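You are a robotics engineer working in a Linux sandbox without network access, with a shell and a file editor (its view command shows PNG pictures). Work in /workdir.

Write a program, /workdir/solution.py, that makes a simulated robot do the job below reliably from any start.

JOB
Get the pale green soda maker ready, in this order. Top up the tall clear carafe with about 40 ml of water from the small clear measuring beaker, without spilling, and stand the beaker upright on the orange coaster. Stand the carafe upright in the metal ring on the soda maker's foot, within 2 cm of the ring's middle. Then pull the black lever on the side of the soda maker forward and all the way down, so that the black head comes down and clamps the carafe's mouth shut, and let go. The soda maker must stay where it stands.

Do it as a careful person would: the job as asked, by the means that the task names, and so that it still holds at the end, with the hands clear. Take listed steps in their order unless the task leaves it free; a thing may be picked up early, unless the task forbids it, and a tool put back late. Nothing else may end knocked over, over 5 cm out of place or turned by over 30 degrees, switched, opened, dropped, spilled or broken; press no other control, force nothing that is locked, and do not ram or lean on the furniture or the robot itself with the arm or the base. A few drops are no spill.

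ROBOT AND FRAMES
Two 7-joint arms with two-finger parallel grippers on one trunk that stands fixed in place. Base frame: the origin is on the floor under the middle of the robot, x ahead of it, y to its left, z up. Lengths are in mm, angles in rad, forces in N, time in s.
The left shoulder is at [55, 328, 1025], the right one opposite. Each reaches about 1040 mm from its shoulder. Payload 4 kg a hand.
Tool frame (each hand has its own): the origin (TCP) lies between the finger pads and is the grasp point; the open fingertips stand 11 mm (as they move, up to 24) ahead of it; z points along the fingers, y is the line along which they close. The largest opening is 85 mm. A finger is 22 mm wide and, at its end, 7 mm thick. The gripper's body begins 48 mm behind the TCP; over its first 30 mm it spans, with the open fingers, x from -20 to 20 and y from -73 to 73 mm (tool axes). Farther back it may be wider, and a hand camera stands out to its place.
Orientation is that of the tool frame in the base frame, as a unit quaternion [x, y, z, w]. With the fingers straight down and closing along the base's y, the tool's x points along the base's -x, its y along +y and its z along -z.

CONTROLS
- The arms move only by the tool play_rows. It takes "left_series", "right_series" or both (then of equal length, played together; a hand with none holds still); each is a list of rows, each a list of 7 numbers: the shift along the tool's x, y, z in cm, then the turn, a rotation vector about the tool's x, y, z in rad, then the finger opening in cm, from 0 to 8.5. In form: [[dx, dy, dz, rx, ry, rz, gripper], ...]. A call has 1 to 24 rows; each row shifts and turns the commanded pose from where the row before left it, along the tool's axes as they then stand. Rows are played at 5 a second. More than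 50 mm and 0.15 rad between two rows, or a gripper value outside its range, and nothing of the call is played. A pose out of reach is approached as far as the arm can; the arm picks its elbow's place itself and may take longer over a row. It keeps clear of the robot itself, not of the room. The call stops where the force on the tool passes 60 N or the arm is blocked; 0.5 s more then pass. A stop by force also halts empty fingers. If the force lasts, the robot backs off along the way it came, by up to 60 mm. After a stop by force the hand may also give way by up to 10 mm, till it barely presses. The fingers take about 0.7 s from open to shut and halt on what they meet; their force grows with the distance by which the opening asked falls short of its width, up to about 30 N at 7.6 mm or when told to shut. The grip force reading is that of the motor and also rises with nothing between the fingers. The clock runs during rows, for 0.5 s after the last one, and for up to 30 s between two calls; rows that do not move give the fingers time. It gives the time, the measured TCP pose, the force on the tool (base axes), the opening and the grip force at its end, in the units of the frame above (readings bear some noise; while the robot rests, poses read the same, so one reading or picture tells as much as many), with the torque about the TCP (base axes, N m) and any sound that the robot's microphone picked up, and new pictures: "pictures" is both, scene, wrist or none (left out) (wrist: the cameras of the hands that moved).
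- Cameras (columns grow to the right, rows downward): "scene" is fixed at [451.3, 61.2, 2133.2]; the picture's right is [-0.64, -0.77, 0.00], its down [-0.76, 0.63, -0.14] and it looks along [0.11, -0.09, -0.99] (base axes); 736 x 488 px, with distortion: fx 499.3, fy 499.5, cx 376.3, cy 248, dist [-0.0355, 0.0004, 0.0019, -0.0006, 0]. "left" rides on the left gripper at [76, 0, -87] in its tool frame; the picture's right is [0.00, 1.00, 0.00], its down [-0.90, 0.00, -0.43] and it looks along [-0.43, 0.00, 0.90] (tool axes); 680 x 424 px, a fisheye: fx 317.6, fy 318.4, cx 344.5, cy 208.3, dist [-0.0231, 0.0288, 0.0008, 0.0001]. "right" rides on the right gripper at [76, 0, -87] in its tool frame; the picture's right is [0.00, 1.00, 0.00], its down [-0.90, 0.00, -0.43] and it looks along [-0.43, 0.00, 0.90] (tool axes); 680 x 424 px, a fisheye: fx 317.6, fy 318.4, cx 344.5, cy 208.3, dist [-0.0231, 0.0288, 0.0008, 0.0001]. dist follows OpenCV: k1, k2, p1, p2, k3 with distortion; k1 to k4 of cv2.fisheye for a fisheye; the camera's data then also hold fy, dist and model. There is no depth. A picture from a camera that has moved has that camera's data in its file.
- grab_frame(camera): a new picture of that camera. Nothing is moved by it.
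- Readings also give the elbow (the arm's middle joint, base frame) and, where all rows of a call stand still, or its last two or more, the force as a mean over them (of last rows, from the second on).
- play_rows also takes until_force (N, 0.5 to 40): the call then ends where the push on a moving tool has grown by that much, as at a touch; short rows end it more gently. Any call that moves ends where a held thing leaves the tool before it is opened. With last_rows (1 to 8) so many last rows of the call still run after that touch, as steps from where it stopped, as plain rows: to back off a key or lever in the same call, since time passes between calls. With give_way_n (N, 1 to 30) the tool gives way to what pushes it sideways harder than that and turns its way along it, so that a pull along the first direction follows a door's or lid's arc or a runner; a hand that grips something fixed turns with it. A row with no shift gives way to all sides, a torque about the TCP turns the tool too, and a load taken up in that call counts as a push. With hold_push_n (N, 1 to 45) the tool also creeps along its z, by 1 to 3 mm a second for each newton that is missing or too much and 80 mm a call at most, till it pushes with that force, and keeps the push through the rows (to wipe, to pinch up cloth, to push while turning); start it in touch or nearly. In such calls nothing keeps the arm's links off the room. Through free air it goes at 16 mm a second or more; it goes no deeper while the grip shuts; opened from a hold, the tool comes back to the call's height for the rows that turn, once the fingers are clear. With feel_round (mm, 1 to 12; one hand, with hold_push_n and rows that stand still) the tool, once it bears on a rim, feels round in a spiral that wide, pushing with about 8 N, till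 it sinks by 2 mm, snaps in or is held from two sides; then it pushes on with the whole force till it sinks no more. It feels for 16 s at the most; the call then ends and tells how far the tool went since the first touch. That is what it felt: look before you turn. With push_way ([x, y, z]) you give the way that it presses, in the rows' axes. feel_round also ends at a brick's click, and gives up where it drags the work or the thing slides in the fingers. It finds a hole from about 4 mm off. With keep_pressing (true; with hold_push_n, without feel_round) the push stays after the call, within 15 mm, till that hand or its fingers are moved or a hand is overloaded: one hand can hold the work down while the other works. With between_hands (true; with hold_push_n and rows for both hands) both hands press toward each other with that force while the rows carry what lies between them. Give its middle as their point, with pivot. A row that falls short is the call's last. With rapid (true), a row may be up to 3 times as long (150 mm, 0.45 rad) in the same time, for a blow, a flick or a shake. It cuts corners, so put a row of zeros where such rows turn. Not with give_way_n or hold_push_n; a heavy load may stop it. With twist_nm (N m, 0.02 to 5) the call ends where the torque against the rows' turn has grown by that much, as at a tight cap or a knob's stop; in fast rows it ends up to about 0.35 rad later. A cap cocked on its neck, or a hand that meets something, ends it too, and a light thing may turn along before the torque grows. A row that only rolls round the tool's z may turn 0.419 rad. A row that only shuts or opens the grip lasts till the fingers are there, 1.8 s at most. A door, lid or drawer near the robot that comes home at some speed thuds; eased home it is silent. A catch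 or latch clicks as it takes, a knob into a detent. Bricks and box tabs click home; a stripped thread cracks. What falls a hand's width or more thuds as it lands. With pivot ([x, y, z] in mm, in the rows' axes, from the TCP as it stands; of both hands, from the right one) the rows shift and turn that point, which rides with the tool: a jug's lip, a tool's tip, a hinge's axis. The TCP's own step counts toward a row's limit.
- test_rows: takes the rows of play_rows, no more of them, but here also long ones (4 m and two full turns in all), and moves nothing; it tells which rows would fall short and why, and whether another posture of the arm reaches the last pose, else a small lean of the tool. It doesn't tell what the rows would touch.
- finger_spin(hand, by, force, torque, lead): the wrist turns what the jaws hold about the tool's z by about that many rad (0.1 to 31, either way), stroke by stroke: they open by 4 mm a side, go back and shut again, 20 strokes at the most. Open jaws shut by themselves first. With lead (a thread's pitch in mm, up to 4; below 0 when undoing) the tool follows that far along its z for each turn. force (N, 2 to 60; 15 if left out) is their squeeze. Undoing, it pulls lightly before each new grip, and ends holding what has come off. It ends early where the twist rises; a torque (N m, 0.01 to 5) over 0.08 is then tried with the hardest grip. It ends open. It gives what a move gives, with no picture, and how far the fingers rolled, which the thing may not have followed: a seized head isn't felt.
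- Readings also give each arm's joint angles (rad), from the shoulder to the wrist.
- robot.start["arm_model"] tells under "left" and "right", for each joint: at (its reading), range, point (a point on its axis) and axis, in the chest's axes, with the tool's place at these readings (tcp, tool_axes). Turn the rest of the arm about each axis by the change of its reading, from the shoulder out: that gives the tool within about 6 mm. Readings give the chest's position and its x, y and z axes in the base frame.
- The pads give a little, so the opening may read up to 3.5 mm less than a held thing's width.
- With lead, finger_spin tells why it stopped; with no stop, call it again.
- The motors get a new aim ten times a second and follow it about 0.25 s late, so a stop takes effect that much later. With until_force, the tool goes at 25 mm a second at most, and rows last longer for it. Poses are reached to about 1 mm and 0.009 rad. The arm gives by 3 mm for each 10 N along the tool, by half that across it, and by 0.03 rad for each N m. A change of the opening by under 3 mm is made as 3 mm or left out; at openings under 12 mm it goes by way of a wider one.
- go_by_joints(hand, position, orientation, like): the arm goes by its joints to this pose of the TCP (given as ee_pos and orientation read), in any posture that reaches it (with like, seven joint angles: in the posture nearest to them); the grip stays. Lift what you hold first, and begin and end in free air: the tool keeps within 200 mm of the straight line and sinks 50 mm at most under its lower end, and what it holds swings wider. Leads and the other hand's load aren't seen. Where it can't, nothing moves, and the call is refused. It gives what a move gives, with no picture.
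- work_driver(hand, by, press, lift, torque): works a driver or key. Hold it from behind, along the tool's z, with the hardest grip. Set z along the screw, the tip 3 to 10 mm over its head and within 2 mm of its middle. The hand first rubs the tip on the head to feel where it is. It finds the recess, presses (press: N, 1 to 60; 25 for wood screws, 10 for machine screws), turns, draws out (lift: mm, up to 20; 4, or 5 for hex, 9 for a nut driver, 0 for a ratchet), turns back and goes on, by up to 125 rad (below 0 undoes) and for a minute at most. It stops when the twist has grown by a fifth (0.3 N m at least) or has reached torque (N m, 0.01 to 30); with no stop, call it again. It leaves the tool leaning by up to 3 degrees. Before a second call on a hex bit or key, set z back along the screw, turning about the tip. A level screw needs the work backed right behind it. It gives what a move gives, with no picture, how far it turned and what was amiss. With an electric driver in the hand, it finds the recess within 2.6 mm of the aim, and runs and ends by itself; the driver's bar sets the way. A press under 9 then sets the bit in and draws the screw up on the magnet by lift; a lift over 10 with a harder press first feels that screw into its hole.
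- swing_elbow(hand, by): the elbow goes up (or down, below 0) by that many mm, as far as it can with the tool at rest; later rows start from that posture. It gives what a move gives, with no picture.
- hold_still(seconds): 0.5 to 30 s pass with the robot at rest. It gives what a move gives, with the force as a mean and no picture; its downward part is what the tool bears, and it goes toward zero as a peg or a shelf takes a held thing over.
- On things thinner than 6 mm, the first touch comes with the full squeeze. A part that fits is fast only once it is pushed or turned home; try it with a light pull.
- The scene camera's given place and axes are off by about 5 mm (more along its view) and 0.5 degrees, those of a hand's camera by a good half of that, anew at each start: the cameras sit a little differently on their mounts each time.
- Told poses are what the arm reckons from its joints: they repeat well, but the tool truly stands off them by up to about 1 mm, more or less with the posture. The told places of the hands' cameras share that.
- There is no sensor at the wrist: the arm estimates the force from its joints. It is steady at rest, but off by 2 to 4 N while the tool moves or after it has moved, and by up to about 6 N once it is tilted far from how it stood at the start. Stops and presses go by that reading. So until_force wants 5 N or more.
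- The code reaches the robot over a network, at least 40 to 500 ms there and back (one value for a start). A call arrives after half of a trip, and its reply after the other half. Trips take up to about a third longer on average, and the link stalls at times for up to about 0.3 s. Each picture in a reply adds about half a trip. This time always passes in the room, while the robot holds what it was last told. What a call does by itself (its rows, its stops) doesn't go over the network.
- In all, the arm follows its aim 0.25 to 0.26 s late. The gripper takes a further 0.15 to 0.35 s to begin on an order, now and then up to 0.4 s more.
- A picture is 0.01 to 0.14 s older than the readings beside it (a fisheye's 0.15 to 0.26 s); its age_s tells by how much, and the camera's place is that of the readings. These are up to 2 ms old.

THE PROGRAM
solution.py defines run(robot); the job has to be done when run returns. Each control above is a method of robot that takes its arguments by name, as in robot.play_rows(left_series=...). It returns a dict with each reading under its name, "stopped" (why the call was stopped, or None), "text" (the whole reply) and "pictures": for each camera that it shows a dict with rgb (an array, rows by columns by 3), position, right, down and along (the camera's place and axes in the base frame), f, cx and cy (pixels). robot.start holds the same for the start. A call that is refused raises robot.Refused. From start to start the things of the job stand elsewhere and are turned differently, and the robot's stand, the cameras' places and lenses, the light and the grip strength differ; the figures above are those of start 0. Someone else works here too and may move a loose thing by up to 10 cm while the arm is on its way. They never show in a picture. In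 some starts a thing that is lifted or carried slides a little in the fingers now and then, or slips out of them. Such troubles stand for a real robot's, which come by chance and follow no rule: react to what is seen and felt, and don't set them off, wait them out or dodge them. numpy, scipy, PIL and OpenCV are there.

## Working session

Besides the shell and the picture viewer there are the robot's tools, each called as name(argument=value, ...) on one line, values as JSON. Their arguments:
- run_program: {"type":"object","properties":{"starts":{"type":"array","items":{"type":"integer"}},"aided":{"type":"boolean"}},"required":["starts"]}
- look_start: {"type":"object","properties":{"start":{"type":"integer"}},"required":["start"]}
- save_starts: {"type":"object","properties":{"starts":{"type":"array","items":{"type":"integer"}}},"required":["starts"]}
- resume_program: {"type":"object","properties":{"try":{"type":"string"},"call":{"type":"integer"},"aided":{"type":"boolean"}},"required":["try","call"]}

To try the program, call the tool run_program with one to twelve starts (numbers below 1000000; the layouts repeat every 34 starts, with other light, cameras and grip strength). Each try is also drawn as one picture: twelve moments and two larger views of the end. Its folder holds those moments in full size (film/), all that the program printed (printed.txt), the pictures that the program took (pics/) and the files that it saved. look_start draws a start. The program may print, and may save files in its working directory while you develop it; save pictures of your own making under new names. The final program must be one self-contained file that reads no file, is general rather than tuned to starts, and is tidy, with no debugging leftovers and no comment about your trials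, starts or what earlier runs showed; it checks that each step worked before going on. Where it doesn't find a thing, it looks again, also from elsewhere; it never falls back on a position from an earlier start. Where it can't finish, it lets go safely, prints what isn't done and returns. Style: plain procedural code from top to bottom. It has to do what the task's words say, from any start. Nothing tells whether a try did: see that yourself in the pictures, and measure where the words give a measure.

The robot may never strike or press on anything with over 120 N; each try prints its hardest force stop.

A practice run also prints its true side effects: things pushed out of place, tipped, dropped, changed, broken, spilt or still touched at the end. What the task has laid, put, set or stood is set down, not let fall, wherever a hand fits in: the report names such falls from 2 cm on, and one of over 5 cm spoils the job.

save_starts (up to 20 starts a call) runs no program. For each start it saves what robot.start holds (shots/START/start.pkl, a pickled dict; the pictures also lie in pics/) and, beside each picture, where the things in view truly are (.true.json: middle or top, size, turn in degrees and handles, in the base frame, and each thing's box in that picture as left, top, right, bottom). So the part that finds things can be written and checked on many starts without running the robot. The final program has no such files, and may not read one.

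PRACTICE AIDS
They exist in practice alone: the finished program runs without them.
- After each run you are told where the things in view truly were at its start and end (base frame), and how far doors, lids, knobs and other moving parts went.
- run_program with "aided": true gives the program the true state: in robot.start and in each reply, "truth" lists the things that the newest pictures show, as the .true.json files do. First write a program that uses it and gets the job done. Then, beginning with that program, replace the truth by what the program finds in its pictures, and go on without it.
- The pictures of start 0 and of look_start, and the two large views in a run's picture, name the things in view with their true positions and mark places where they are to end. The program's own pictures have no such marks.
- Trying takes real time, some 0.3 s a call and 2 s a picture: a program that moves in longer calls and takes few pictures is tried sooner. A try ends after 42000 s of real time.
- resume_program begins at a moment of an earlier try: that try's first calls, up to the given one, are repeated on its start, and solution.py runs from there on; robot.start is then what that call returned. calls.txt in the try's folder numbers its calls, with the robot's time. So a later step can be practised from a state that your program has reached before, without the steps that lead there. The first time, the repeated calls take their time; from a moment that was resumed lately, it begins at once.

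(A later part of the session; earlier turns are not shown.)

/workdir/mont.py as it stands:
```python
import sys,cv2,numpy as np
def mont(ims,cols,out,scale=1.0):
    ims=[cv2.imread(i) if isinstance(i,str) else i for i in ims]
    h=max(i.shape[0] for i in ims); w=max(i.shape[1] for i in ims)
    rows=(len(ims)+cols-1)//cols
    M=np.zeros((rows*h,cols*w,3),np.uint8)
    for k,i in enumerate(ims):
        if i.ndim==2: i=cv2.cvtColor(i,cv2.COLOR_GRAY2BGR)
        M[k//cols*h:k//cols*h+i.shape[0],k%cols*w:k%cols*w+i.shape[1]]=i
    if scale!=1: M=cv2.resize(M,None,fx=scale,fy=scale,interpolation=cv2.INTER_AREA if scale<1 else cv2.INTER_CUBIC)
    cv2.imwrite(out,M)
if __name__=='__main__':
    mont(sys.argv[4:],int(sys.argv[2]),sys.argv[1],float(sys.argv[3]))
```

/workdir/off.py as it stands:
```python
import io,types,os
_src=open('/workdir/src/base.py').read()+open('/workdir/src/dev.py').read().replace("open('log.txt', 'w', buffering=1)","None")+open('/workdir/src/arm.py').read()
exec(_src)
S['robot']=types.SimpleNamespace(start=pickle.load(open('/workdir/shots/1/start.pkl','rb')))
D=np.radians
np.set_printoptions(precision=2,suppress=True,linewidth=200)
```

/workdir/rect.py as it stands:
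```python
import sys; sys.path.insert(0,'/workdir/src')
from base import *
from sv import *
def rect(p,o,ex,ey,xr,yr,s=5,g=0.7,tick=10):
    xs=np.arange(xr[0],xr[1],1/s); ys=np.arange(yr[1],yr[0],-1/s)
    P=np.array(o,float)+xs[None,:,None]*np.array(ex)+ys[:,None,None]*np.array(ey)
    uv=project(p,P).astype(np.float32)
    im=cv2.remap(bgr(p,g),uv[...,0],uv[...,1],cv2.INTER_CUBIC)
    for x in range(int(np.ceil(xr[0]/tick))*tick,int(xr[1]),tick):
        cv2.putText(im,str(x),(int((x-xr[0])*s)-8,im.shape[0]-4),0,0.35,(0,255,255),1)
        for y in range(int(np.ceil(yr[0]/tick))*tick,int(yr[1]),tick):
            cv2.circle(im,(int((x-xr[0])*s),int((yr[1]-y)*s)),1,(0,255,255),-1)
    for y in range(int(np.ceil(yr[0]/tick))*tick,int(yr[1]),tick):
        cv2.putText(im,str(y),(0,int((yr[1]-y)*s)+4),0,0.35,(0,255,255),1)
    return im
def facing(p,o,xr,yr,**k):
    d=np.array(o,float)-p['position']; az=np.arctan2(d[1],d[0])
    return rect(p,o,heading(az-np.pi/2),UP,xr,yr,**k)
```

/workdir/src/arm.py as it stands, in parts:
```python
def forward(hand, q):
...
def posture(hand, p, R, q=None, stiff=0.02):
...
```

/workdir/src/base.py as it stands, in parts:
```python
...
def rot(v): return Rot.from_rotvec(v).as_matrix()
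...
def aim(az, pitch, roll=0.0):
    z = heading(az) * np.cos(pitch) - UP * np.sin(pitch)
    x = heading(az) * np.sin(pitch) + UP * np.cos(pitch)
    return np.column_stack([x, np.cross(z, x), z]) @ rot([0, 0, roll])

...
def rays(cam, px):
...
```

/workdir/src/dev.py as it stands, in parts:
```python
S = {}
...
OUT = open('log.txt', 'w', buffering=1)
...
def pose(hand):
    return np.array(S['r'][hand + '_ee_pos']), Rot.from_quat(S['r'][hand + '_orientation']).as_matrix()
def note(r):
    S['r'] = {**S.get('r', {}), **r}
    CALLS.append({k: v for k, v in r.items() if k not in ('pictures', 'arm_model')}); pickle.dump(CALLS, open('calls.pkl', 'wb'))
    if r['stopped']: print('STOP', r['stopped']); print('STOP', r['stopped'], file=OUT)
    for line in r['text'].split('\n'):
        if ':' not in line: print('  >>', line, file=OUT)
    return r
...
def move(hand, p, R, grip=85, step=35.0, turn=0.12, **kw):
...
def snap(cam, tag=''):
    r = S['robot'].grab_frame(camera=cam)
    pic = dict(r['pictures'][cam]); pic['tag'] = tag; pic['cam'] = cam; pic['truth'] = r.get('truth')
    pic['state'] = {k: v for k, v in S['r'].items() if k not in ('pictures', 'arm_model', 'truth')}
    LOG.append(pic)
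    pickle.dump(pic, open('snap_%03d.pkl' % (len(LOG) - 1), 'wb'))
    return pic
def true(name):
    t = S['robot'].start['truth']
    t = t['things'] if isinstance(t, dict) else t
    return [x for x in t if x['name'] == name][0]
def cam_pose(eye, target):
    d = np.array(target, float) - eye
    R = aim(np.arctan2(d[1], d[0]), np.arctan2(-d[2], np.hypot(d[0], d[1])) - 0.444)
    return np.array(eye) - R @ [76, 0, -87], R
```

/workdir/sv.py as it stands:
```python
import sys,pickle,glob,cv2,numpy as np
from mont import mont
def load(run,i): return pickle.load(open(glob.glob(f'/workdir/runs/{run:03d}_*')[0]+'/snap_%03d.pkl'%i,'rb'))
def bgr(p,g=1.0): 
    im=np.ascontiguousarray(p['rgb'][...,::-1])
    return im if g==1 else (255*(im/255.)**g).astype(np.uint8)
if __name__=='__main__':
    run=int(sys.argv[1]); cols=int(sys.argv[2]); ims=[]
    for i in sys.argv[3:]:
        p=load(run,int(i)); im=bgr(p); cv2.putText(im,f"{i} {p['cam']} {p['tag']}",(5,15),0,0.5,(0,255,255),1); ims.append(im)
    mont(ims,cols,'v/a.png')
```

View /workdir/v/a.png

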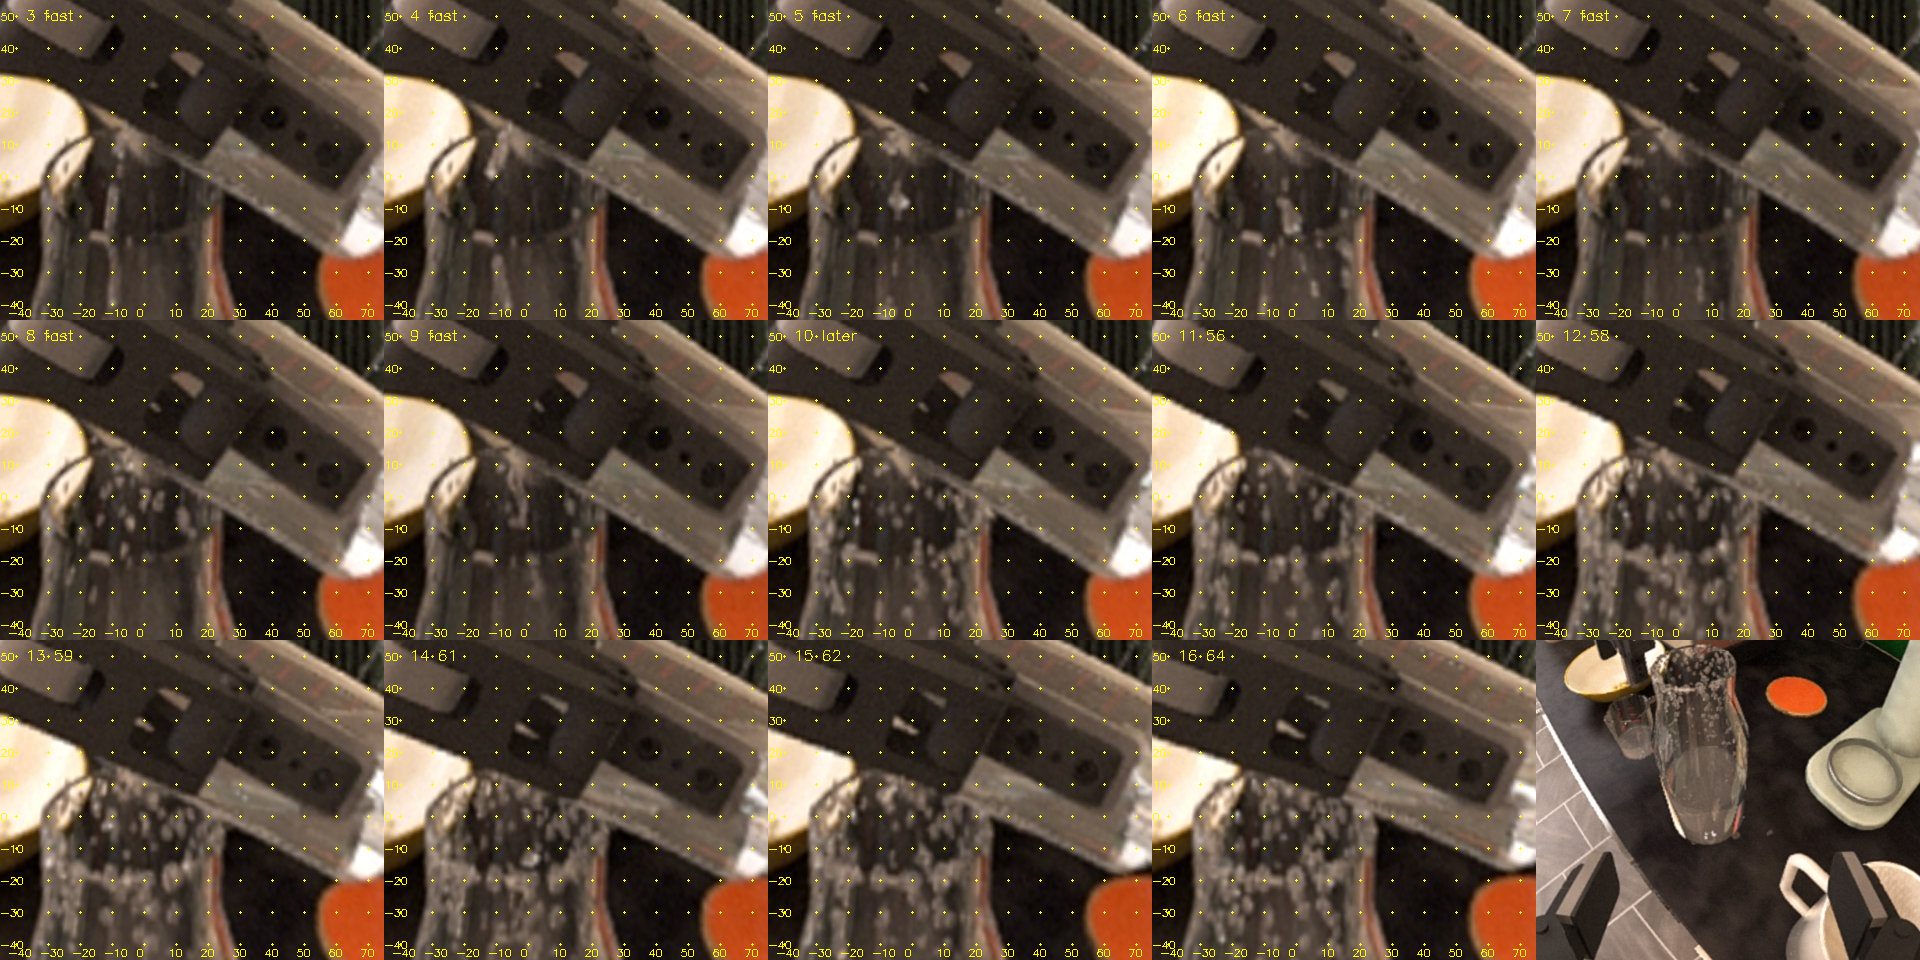

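```bash
cd /workdir; cat > emu.py <<'E'
from off import *
import glob
def emu(hand,q,p1,R1,W=np.ones(7),n=30):
    q=np.array(q,float); p0,R0=forward(hand,q)[:2]; w=Rot.from_matrix(R0.T@R1).as_rotvec()
    for i in range(1,n+1):
        p=p0+(p1-p0)*i/n; R=R0@rot(w*i/n)
        for _ in range(3):
            pp,RR,pts,axes=forward(hand,q)
            e=np.r_[(p-pp)/300,cv2.Rodrigues(R@RR.T)[0][:,0]]; J=np.r_[np.cross(axes,pp-pts).T/300,axes.T]
            q+=(J.T/W[:,None])@np.linalg.solve((J/W)@J.T+1e-4*np.eye(6),e)
    return q
if __name__=='__main__':
    C=pickle.load(open('runs/007_start1/calls.pkl','rb'))
    for a,b in zip(C,C[1:]):
        for h in ('left','right'):
            q0,q1=np.array(a[h+'_joint angles']),np.array(b[h+'_joint angles'])
            if np.abs(q1-q0).max()>0.2:
                q=emu(h,q0,*forward(h,q1)[:2]); print(h[0],q0,q1,q-q1,forward(h,q)[2][3]-forward(h,q1)[2][3])
E
python3 emu.py
```

```text
l [-1.86 -0.26 -1.45  1.57 -0.26  1.6  -2.74] [-0.04 -0.11 -0.06  1.55 -0.01  1.53 -0.02] [-2.29 -0.8  -0.57 -0.01 -0.89  0.73 -4.98] [ 273.48 -248.65 -162.28]
r [-1.92 -0.38 -1.33  1.57 -0.38  1.66 -2.58] [-0.01 -0.11 -0.03  1.55 -0.    1.53 -0.03] [-0.91 -0.03 -0.74 -0.02 -0.12  0.01  0.16] [ 2.1  50.21 -2.13]
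r [-0.01 -0.11 -0.03  1.55 -0.    1.53 -0.03] [ 2.23 -1.22  1.23  2.38 -0.51 -0.65  1.52] [-1.56  1.47 -0.47 -0.01 -1.64  1.98  0.99] [-159.17  365.58  255.63]
l [-0.04 -0.11 -0.06  1.55 -0.01  1.52 -0.02] [ 0.23  0.6  -0.16  0.84  0.09  1.72 -0.35] [-0.  0. -0. -0.  0.  0. -0.] [ 0.1   0.24 -0.03]
l [ 0.23  0.6  -0.16  0.84  0.09  1.72 -0.35] [ 0.22  0.58 -0.16  1.06  0.09  1.5  -0.36] [-0.  0. -0. -0.  0.  0. -0.] [ 0.08  0.2  -0.03]
l [ 0.22  0.58 -0.16  1.06  0.09  1.5  -0.36] [ 0.21  0.63 -0.15  1.28  0.09  1.24 -0.36] [-0.  0. -0. -0.  0.  0. -0.] [ 0.23  0.64 -0.08]
l [ 0.22  0.64 -0.15  1.27  0.1   1.25 -0.37] [ 0.25  0.61 -0.14  0.67  0.09  1.86 -0.34] [-0.    0.   -0.01 -0.    0.01  0.   -0.  ] [ 0.3   0.7  -0.09]
l [ 0.25  0.61 -0.14  0.67  0.09  1.86 -0.34] [ 0.42  0.53 -0.25  0.81  0.16  1.38 -0.08] [-0.    0.   -0.01 -0.    0.    0.   -0.  ] [ 0.35  0.45 -0.09]
l [ 0.42  0.53 -0.25  0.81  0.16  1.38 -0.08] [ 0.36  0.32 -0.25  1.45  0.17  0.65 -0.14] [-0.  0. -0. -0.  0.  0. -0.] [ 0.09  0.13 -0.02]
l [ 0.36  0.32 -0.25  1.45  0.17  0.65 -0.14] [ 0.39  0.24 -0.18  1.72  0.25  0.23 -0.24] [ 0. -0.  0.  0. -0. -0.  0.] [-0.07 -0.11  0.01]
l [ 0.66  0.21  0.14  1.88  0.31 -0.06 -0.33] [ 0.29  0.33 -0.35  1.44  0.25  0.67 -0.2 ] [ 0.07 -0.01  0.1   0.   -0.07 -0.01  0.05] [-5.58 -7.67  1.08]
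l [ 0.29  0.33 -0.35  1.44  0.25  0.67 -0.2 ] [ 0.38  0.53 -0.35  0.82  0.23  1.38 -0.11] [-0.  0. -0. -0.  0.  0. -0.] [ 0.15  0.17 -0.05]
l [ 0.38  0.53 -0.35  0.82  0.23  1.38 -0.11] [ 0.22  0.62 -0.22  0.67  0.13  1.86 -0.36] [-0.    0.   -0.01 -0.    0.01  0.   -0.  ] [ 0.46  0.99 -0.18]
l [ 0.22  0.62 -0.22  0.67  0.13  1.86 -0.36] [ 0.16  0.64 -0.24  1.27  0.15  1.25 -0.41] [ 0.01 -0.    0.02  0.   -0.01 -0.    0.01] [-1.04 -2.66  0.47]
l [ 0.16  0.64 -0.25  1.27  0.15  1.25 -0.4 ] [ 0.18  0.58 -0.24  1.06  0.14  1.51 -0.39] [-0.    0.   -0.01 -0.    0.    0.   -0.  ] [ 0.32  0.75 -0.13]
r [ 2.26 -1.24  1.25  2.38 -0.47 -0.67  1.53] [ 1.79 -0.31  1.43  2.17 -1.    0.27  1.53] [ 0.   -0.   -0.   -0.    0.01 -0.   -0.  ] [ 0.29 -0.68 -0.23]
```

```bash
cd /workdir
python3 -c "
from rect import *
import json
def tri(obs):
    A=np.zeros((3,3));b=np.zeros(3)
    for p,px in obs:
        d=rays(p,px); M=np.eye(3)-np.outer(d,d); A+=M; b+=M@p['position']
    return np.linalg.solve(A,b).round()
def plane(p,px,ax,v):
    d=rays(p,px); return (p['position']+d*(v-p['position'][ax])/d[ax]).round()
st=lambda s,c: pickle.load(open(f'shots/{s}/start.pkl','rb'))['pictures'][c]
print('counter corner',plane(st(1,'right'),[876-680,228],2,910),plane(st(1,'right'),[400,232],2,910), plane(load(4,0),[578,173],2,910))
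print('cab corner low right', tri([(st(2,'scene'),[1095-736,75]),(st(12,'scene'),[375,1025-976]),(load(4,8),[440,924-848])]))
for z in (1380,1420,1460): print(z,plane(st(2,'scene'),[0,235],2,z),plane(st(1,'scene'),[736,298],2,z))
print('fridge', [plane(st(1,'right'),[960-680,93],2,z) for z in (0,100)], [plane(st(1,'right'),[0,140],1,y) for y in (-520,-560)])
"
```

```text
counter corner [ 470. -512.  910.] [ 473. -272.  910.] [ 486. -521.  910.]
cab corner low right [ 782. -542. 1425.]
1380 [1024.  375. 1380.] [ 870. -283. 1380.]
1420 [ 941.  407. 1420.] [ 832. -297. 1420.]
1460 [ 859.  439. 1460.] [ 794. -311. 1460.]
fridge [array([ 393., -580.,    0.]), array([ 385., -560.,  100.])] [array([ 307., -520., 1111.]), array([ 309., -560., 1089.])]
```

```bash
cd /workdir
cat >> src/arm.py <<'E'

def swing(hand, p, R):
    q0 = np.array(S['r'][hand + '_joint angles']); q1, e = posture(hand, np.array(p, float), R)
    for n in range(1, 6):
        qs = q0 + np.linspace(0, 1, 6 * n + 1)[:, None] * (q1 - q0)
        P = np.array([forward(hand, q)[0] for q in qs]); ok = True
        for k in range(n):
            seg = P[6 * k:6 * k + 7]
            ok &= np.linalg.norm(seg - np.linspace(seg[0], seg[-1], 7), axis=1).max() < 120 and seg[:, 2].min() > min(seg[0, 2], seg[-1, 2]) - 30
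        if ok: break
    for k in range(1, n + 1):
        pk, Rk = (np.array(p, float), R) if k == n else forward(hand, qs[6 * k])[:2]
        r = note(S['robot'].go_by_joints(hand=hand, position=[float(x) for x in pk], orientation=[float(x) for x in Rot.from_matrix(Rk).as_quat()], like=[float(x) for x in qs[6 * k]]))
        print('J', hand[0], 't%.1f' % r['time'], r[hand + '_ee_pos'], 'ik %.3f' % e, np.round(qs[6 * k], 1), np.round(r[hand + '_joint angles'], 1), r[hand + '_elbow'], file=OUT)
    return r
E
cat > src/e4.py <<'E'
def run(robot):
    S['robot'] = robot; note(robot.start)
    D = np.radians
    for hand, s in (('left', 1), ('right', -1)):
        swing(hand, [380, 320 * s, 1200], aim(0, D(60)))
    C = np.array(true('soda carafe')['centre']); C[2] = 910
    T = np.array(true('soda maker stand')['top'])
    R = aim(D(-15), D(8))
    swing('left', C + [0, 0, 260] - 40 * R[:, 2], R); snap('left', 'above')
    move('left', C + [0, 0, 178] - 10 * R[:, 2], R, 85, step=20)
    move('left', C + [0, 0, 178], R, 85, step=20); snap('left', 'at')
    move('left', C + [0, 0, 178], R, 0)
    move('left', C + [0, 0, 178 + 16 + 22], R, 0, step=10); snap('left', 'lifted')
    R = aim(D(-10), D(8))
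    move('left', T + [-110, 20, 178 + 22], R, 0, step=15); snap('left', 'before')
    swing('right', *cam_pose(T + [-230, -170, 300], T + [0, 0, 120])); snap('right', 'before')
    move('left', T + [0, 0, 178 + 22], R, 0, step=15); snap('left', 'over'); snap('right', 'over')
    move('left', T + [0, 0, 178 - 6], R, 0, step=4, until_force=8); snap('right', 'down')
    move('left', *pose('left'), 85)
    move('left', pose('left')[0] - 90 * R[:, 2], R, 85); snap('left', 'left')
    swing('left', [420, 250, 1200], aim(D(-30), D(20)))
    P = T + [15, -56, 306]
    def at(a): return P + 80 * np.array([-np.sin(D(a)), 0, np.cos(D(a))]) - 8 * aim(0, D(a * 0.3))[:, 2], aim(0, D(a * 0.3))
    p, R = at(0)
    swing('right', p - [70, 0, 0], R); move('right', p - [70, 0, 0], R, 35); snap('right', 'pre')
    move('right', p, R, 35, step=15); snap('right', 'at')
    move('right', p, R, 0); snap('left', 'pinched')
    for a in (5, 10, 20, 30, 40, 50, 60, 70, 78, 83, 86, 89):
        r = move('right', *at(a), 0, step=4)
        t = {x['name']: x for x in snap('left', str(a))['truth']}
        print(a, t['soda maker clamp lever']['now'], t.get('soda maker', {}).get('centre'), t.get('soda maker', {}).get('tilt'), r['right_moment'], file=OUT)
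    snap('right', 'down')
    p, R = pose('right')
    move('right', p, R, 30); move('right', p - 70 * R[:, 2], R, 30); snap('right', 'off'); snap('left', 'off')
E
cat src/base.py src/dev.py src/arm.py src/e4.py > solution.py
```

```text
(no output)
```

run_program(starts=[1], aided=true)

```text
start 1: the program ran to its end; ended at 93 s after 60 calls; force stops 0; side effects: none; picture: runs/008_start1/film.png
truly, at the start (base frame, mm): small measuring beaker middle [590.0, 170.0, 945.0], turned 180.0 degrees; soda carafe middle [576.0, 25.0, 1007.0], turned 35.0 degrees; cork coaster middle [809.0, 102.0, 913.0], turned -58.0 degrees; soda maker stand top [755.0, -60.0, 926.0], turned -90.0 degrees; soda maker clamp lever middle [770.0, -114.0, 1268.0], turned to 0.1 degrees (shut 0.0, open 85.0); strawberry middle [550.0, -388.0, 929.0], turned -154.0 degrees; strawberry middle [581.0, -347.0, 929.0], turned 86.0 degrees; blue berry dish middle [580.0, -370.0, 921.0], turned 90.0 degrees; strawberry middle [604.0, -380.0, 930.0], turned -29.0 degrees; white milk pitcher middle [570.0, -150.0, 972.0], turned -90.0 degrees; yellow pasta dish middle [615.0, 320.0, 936.0], turned 90.0 degrees; pasta die ring middle [689.0, 320.0, 1035.0], turned to 60.0 degrees (shut 0.0, open 60.0); pasta maker start button middle [701.0, 275.0, 1123.0], slid to -0.0 (shut 0.0, open 3.0); blender speed dial middle [717.0, -370.0, 995.0], turned to 0.0 degrees (shut 0.0, open 120.0); flour crock middle [610.0, 660.0, 965.0], turned -90.0 degrees; blender jug middle [810.0, -395.0, 1163.0], turned -90.0 degrees
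truly, at the end (base frame, mm): small measuring beaker middle [590.0, 170.0, 945.0], turned 180.0 degrees; soda carafe middle [747.0, -62.0, 1023.0], turned 40.0 degrees; cork coaster middle [809.0, 102.0, 913.0], turned -58.0 degrees; soda maker stand top [746.0, -60.0, 926.0], turned -91.0 degrees; soda maker clamp lever middle [725.0, -114.0, 1235.0], turned to 85.0 degrees (shut 0.0, open 85.0); soda maker gas button middle [771.0, -61.0, 1274.0], slid to -0.0 (shut 0.0, open 8.0); soda maker head middle [746.0, -60.0, 1130.0], slid to 51.9 (shut 0.0, open 53.0); soda maker middle [791.0, -61.0, 1086.0], turned -91.0 degrees; pasta maker start button middle [701.0, 275.0, 1123.0], slid to -0.0 (shut 0.0, open 3.0); white milk pitcher middle [570.0, -150.0, 972.0], turned -90.0 degrees; blender lid middle [810.0, -370.0, 1272.0], turned -90.0 degrees; pasta die ring middle [689.0, 320.0, 1035.0], turned to 60.0 degrees (shut 0.0, open 60.0); yellow pasta dish middle [615.0, 320.0, 936.0], turned 90.0 degrees; blender jug middle [810.0, -395.0, 1163.0], turned -90.0 degrees; dry goods cupboard lower right flap middle [778.0, -209.0, 1599.0], turned to 0.0 degrees (shut 0.0, open 88.0); blender drive middle [810.0, -370.0, 1056.0], turned to 0.0 degrees (shut 0.0, open 180.0)
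truly, parts that move: soda maker clamp lever turns from 0 (shut) to 85 (open) degrees: 0.1 at the start, 0.1 to 85 on the way, 85 at the end; pasta die ring turns from 0 (shut) to 60 (open) degrees: 60 at the start, 60 to 60 on the way, 60 at the end; pasta maker start button slides from 0 (shut) to 3 (open) mm: -0 at the start, -0 to -0 on the way, -0 at the end; blender speed dial turns from 0 (shut) to 120 (open) degrees: 0 at the start, 0 to 0 on the way, 0 at the end; soda maker head slides from 0 (shut) to 53 (open) mm: 0.2 at the start, 0.2 to 51.9 on the way, 51.9 at the end; soda maker gas button slides from 0 (shut) to 8 (open) mm: -0 at the start, -0 to -0 on the way, -0 at the end; dry goods cupboard lower right flap turns from 0 (shut) to 88 (open) degrees: 0 at the start, 0 to 0 on the way, 0 at the end; blender socket switch turns from 0 (shut) to 14 (open) degrees: 14 at the start, 14 to 14 on the way, 14 at the end
solution.py:108: RuntimeWarning: divide by zero encountered in scalar divide
  q = np.clip(q + dq * min(1, 0.4 / np.abs(dq).max()), *lim.T)
STOP stopped in row 8 (left hand): the force on the tool changed by as much as was asked; the commanded pose now lies on the row's line, as far along as the tool got
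```

```bash
cd /workdir; cut -c1-150 runs/008_start1/log.txt | sed 's/  */ /g'; python3 -c "
from sv import *
ims=[]
for i in (1,3,5,7,9,11,12,18,26):
    p=load(8,i); im=bgr(p); cv2.putText(im,f\"{i} {p['cam']} {p['tag']}\",(5,15),0,0.5,(0,255,255),1); ims.append(im)
mont(ims,3,'v/a.png',0.85)"
```

```text
J l t8.6 [379.5, 319.8, 1200.0] ik 0.000 [ 0. -0.4 -0. 1.8 0. 1.2 -0. ] [ 0. -0.3 -0. 1.8 0. 1.2 -0. ] [-84.1, 336.0, 1420.0]
J r t16.8 [380.0, -319.6, 1200.0] ik 0.000 [ 0. -0.4 -0. 1.8 0. 1.2 -0. ] [ 0. -0.3 -0. 1.8 0. 1.2 -0. ] [-83.9, -338.0, 1420.0]
J l t23.6 [538.2, 35.0, 1175.0] ik 0.000 [ 0.9 0.1 0. 2.2 -0.9 -0.8 0.6] [ 0.9 0.1 0. 2.2 -0.9 -0.8 0.6] [103.9, 287.0, 1440.8]
l t25.6 [ 565.7 27.9 1090. ] e [-0.7 0.3 0.6] 0.004 [ 0.8 0.4 -0. 2.3 -0.6 -1. 0.3] F [-0.5, 1.3, 1.8] 85.2
l t26.6 [ 576.1 25.3 1087.3] e [ 0.1 0.3 -0.7] 0.002 [ 0.8 0.4 0. 2.2 -0.6 -1. 0.3] F [1.3, -0.3, 1.0] 85.2
l t28.4 [ 575.2 25.3 1088.6] e [-0.8 0.3 0.6] 0.005 [ 0.8 0.4 0. 2.2 -0.6 -1. 0.3] F [1.0, 1.7, 0.2] 55.2
l t29.9 [ 576.3 24.3 1125.9] e [ 0.3 -0.7 -0.1] 0.009 [ 0.8 0.3 0. 2.2 -0.7 -0.9 0.4] F [-1.0, 0.0, -4.5] 55.2
l t32.4 [ 645.6 -39.7 1124.7] e [ 0.6 0.3 -1.3] 0.006 [ 0.9 0.5 0.1 1.9 -0.9 -0.8 0.6] F [0.3, 1.2, -3.3] 55.2
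J r t36.9 [600.6, -366.7, 1180.5] ik 0.000 [-0.1 -0.1 -0. 2. 0.5 0.1 -0.3] [-0.1 -0.1 -0.1 2. 0.4 0.1 -0.2] [36.9, -333.0, 1444.9]
J r t41.0 [587.3, -183.7, 1139.6] ik 0.000 [-0.2 0.2 -0. 2.3 0.9 -1. -0.5] [-0.2 0.2 -0.1 2.3 0.9 -1. -0.5] [157.9, -354.0, 1433.1]
l t43.8 [ 755.1 -60.6 1126.5] e [ 0.1 -0.6 0.5] 0.004 [ 0.8 0.7 0.1 1.5 -0.9 -0.6 0.6] F [-1.4, -0.5, -3.3] 55.2
STOP stopped in row 8 (left hand): the force on the tool changed by as much as was asked; the commanded pose now lies on the row's line, as far along 
l t47.1 [ 755.3 -60.5 1104.6] e [ 0.3 -0.5 6.6] 0.007 [ 0.8 0.7 0.1 1.5 -0.9 -0.7 0.6] F [1.3, -0.7, -0.7] 55.2
l t48.8 [ 755.1 -59.6 1104.8] e [-0.2 0.9 0.2] 0.006 [ 0.8 0.7 0.1 1.5 -0.9 -0.7 0.6] F [-0.5, 1.6, 0.6] 85.2
l t50.1 [ 666.6 -44.2 1116.8] e [-0.7 -0.1 -0.5] 0.003 [ 0.9 0.6 0.1 1.8 -0.9 -0.8 0.6] F [1.1, 1.3, 0.5] 85.2
J l t54.4 [419.6, 250.0, 1200.1] ik 0.000 [ 0.9 -0.7 0.6 2.3 0.1 0.2 0.3] [ 0.9 -0.7 0.6 2.3 0. 0.2 0.4] [-108.9, 538.0, 1349.0]
J r t61.0 [691.7, -116.4, 1311.7] ik 0.000 [ 0.6 0.2 0. 1.7 -1. -0.7 0.9] [ 0.6 0.2 0. 1.7 -1. -0.7 0.9] [144.0, -281.1, 1434.0]
r t62.7 [ 692. -115.1 1312.5] e [0. 0.9 0.5] 0.0 [ 0.6 0.2 0. 1.7 -1. -0.7 0.9] F [-2.8, -0.2, -1.6] 35.2
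r t64.8 [ 762.4 -116.7 1311.7] e [ 0.4 -0.7 -0.3] 0.0 [ 0.5 0.4 0. 1.5 -1. -0.6 0.9] F [-2.3, 0.1, -1.4] 35.2
r t66.6 [ 761.5 -116.2 1311.5] e [-0.5 -0.2 -0.5] 0.0 [ 0.5 0.4 0. 1.6 -1. -0.6 0.9] F [-2.4, 0.4, -1.7] 13.6
r t68.1 [ 758.1 -116.2 1311.3] e [ 3.1 -0.2 -0.6] 0.015 [ 0.5 0.4 0. 1.6 -1. -0.6 0.9] F [3.2, 0.7, -1.5] 13.6
5 2.8 [800.0, -60.0, 1086.0] 0 [-0.24, -0.29, 0.27]
r t69.7 [ 748.1 -116.1 1310.7] e [-0. -0.1 -0.5] 0.01 [ 0.6 0.3 0.1 1.5 -1.2 -0.5 1.1] F [4.5, -0.1, -1.3] 13.6
10 9.8 [800.0, -60.0, 1086.0] 0 [-0.24, -0.22, 0.15]
r t71.6 [ 734.3 -116.4 1308.7] e [-0.4 -0.4 0.7] 0.005 [ 0.6 0.3 0.1 1.6 -1.3 -0.5 1.2] F [4.3, 0.5, -0.8] 13.6
20 18.1 [798.0, -61.0, 1086.0] 0 [-0.24, -0.23, 0.17]
r t73.5 [ 723.2 -116.2 1304.6] e [ 1.1 -0.2 2.1] 0.009 [ 0.6 0.3 0. 1.6 -1.4 -0.5 1.3] F [4.8, 0.8, -1.9] 13.6
30 27.2 [798.0, -61.0, 1086.0] 0 [-0.46, -0.51, 0.13]
r t75.3 [ 710. -115.8 1296.3] e [-0.8 0.2 1.4] 0.006 [ 0.6 0.2 0. 1.6 -1.6 -0.5 1.5] F [5.1, 0.4, 1.0] 14.0
40 39.8 [798.0, -61.0, 1086.0] 0 [-0.72, -0.11, 0.16]
r t77.2 [ 700.9 -115.8 1287.9] e [-0.1 0.2 2.4] 0.007 [ 0.6 0.2 0. 1.6 -1.7 -0.6 1.6] F [4.4, -0.5, 1.0] 14.0
50 51.7 [798.0, -61.0, 1086.0] 0 [-0.61, -0.34, -0.02]
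r t79.1 [ 692.9 -115.9 1274.8] e [-0.2 0.1 0.3] 0.005 [ 0.5 0.2 -0. 1.6 -1.8 -0.6 1.7] F [3.4, 0.4, 3.4] 14.0
60 65.7 [797.0, -61.0, 1086.0] 0 [-0.37, -0.31, 0.07]
r t81.0 [ 687.4 -115.9 1260.5] e [ 0. 0.1 -1.7] 0.01 [ 0.5 0.2 -0. 1.6 -1.9 -0.6 1.8] F [5.3, 0.9, 1.3] 14.0
70 79.7 [796.0, -61.0, 1086.0] 0 [-0.27, -0.21, 0.06]
r t82.6 [ 684.6 -115.8 1255.3] e [0.2 0.2 3.5] 0.006 [ 0.5 0.2 -0.1 1.5 -2. -0.6 1.8] F [6.8, 1.5, 4.1] 14.0
78 85.0 [794.0, -62.0, 1086.0] 0 [-0.34, -0.23, 0.11]
r t84.3 [ 682.9 -115.9 1255.3] e [-0.4 0.1 10.2] 0.017 [ 0.5 0.2 -0.1 1.5 -2. -0.6 1.9] F [9.5, 2.6, 15.8] 14.0
83 85.0 [793.0, -63.0, 1086.0] 0 [-0.24, -0.24, -0.01]
r t86.2 [ 682.1 -115.7 1253.3] e [-0.9 0.3 12.2] 0.015 [ 0.5 0.2 -0.1 1.5 -2.1 -0.6 1.9] F [10.4, 2.1, 25.2] 14.0
86 85.0 [793.0, -63.0, 1086.0] 0 [-0.15, -0.43, -0.11]
r t88.2 [ 678.6 -115.9 1241.9] e [-4.3 0.1 4.9] 0.016 [ 0.5 0.2 -0.1 1.5 -2.1 -0.6 1.9] F [3.3, 0.8, 30.0] 14.0
89 85.0 [791.0, -61.0, 1086.0] 0 [-0.34, -0.7, -0.04]
r t90.3 [ 678.9 -116. 1209.1] e [ 0.3 -0.1 -32.8] 0.065 [ 0.5 0.3 -0.1 1.5 -2.1 -0.6 1.9] F [-0.7, -1.4, -1.4] 30.4
r t91.8 [ 615.3 -116.5 1272. ] e [-0.3 -0.5 -0.4] 0.006 [ 0.5 0.1 -0.2 1.6 -2.1 -0.7 1.9] F [-1.8, 0.0, -0.8] 30.4
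```

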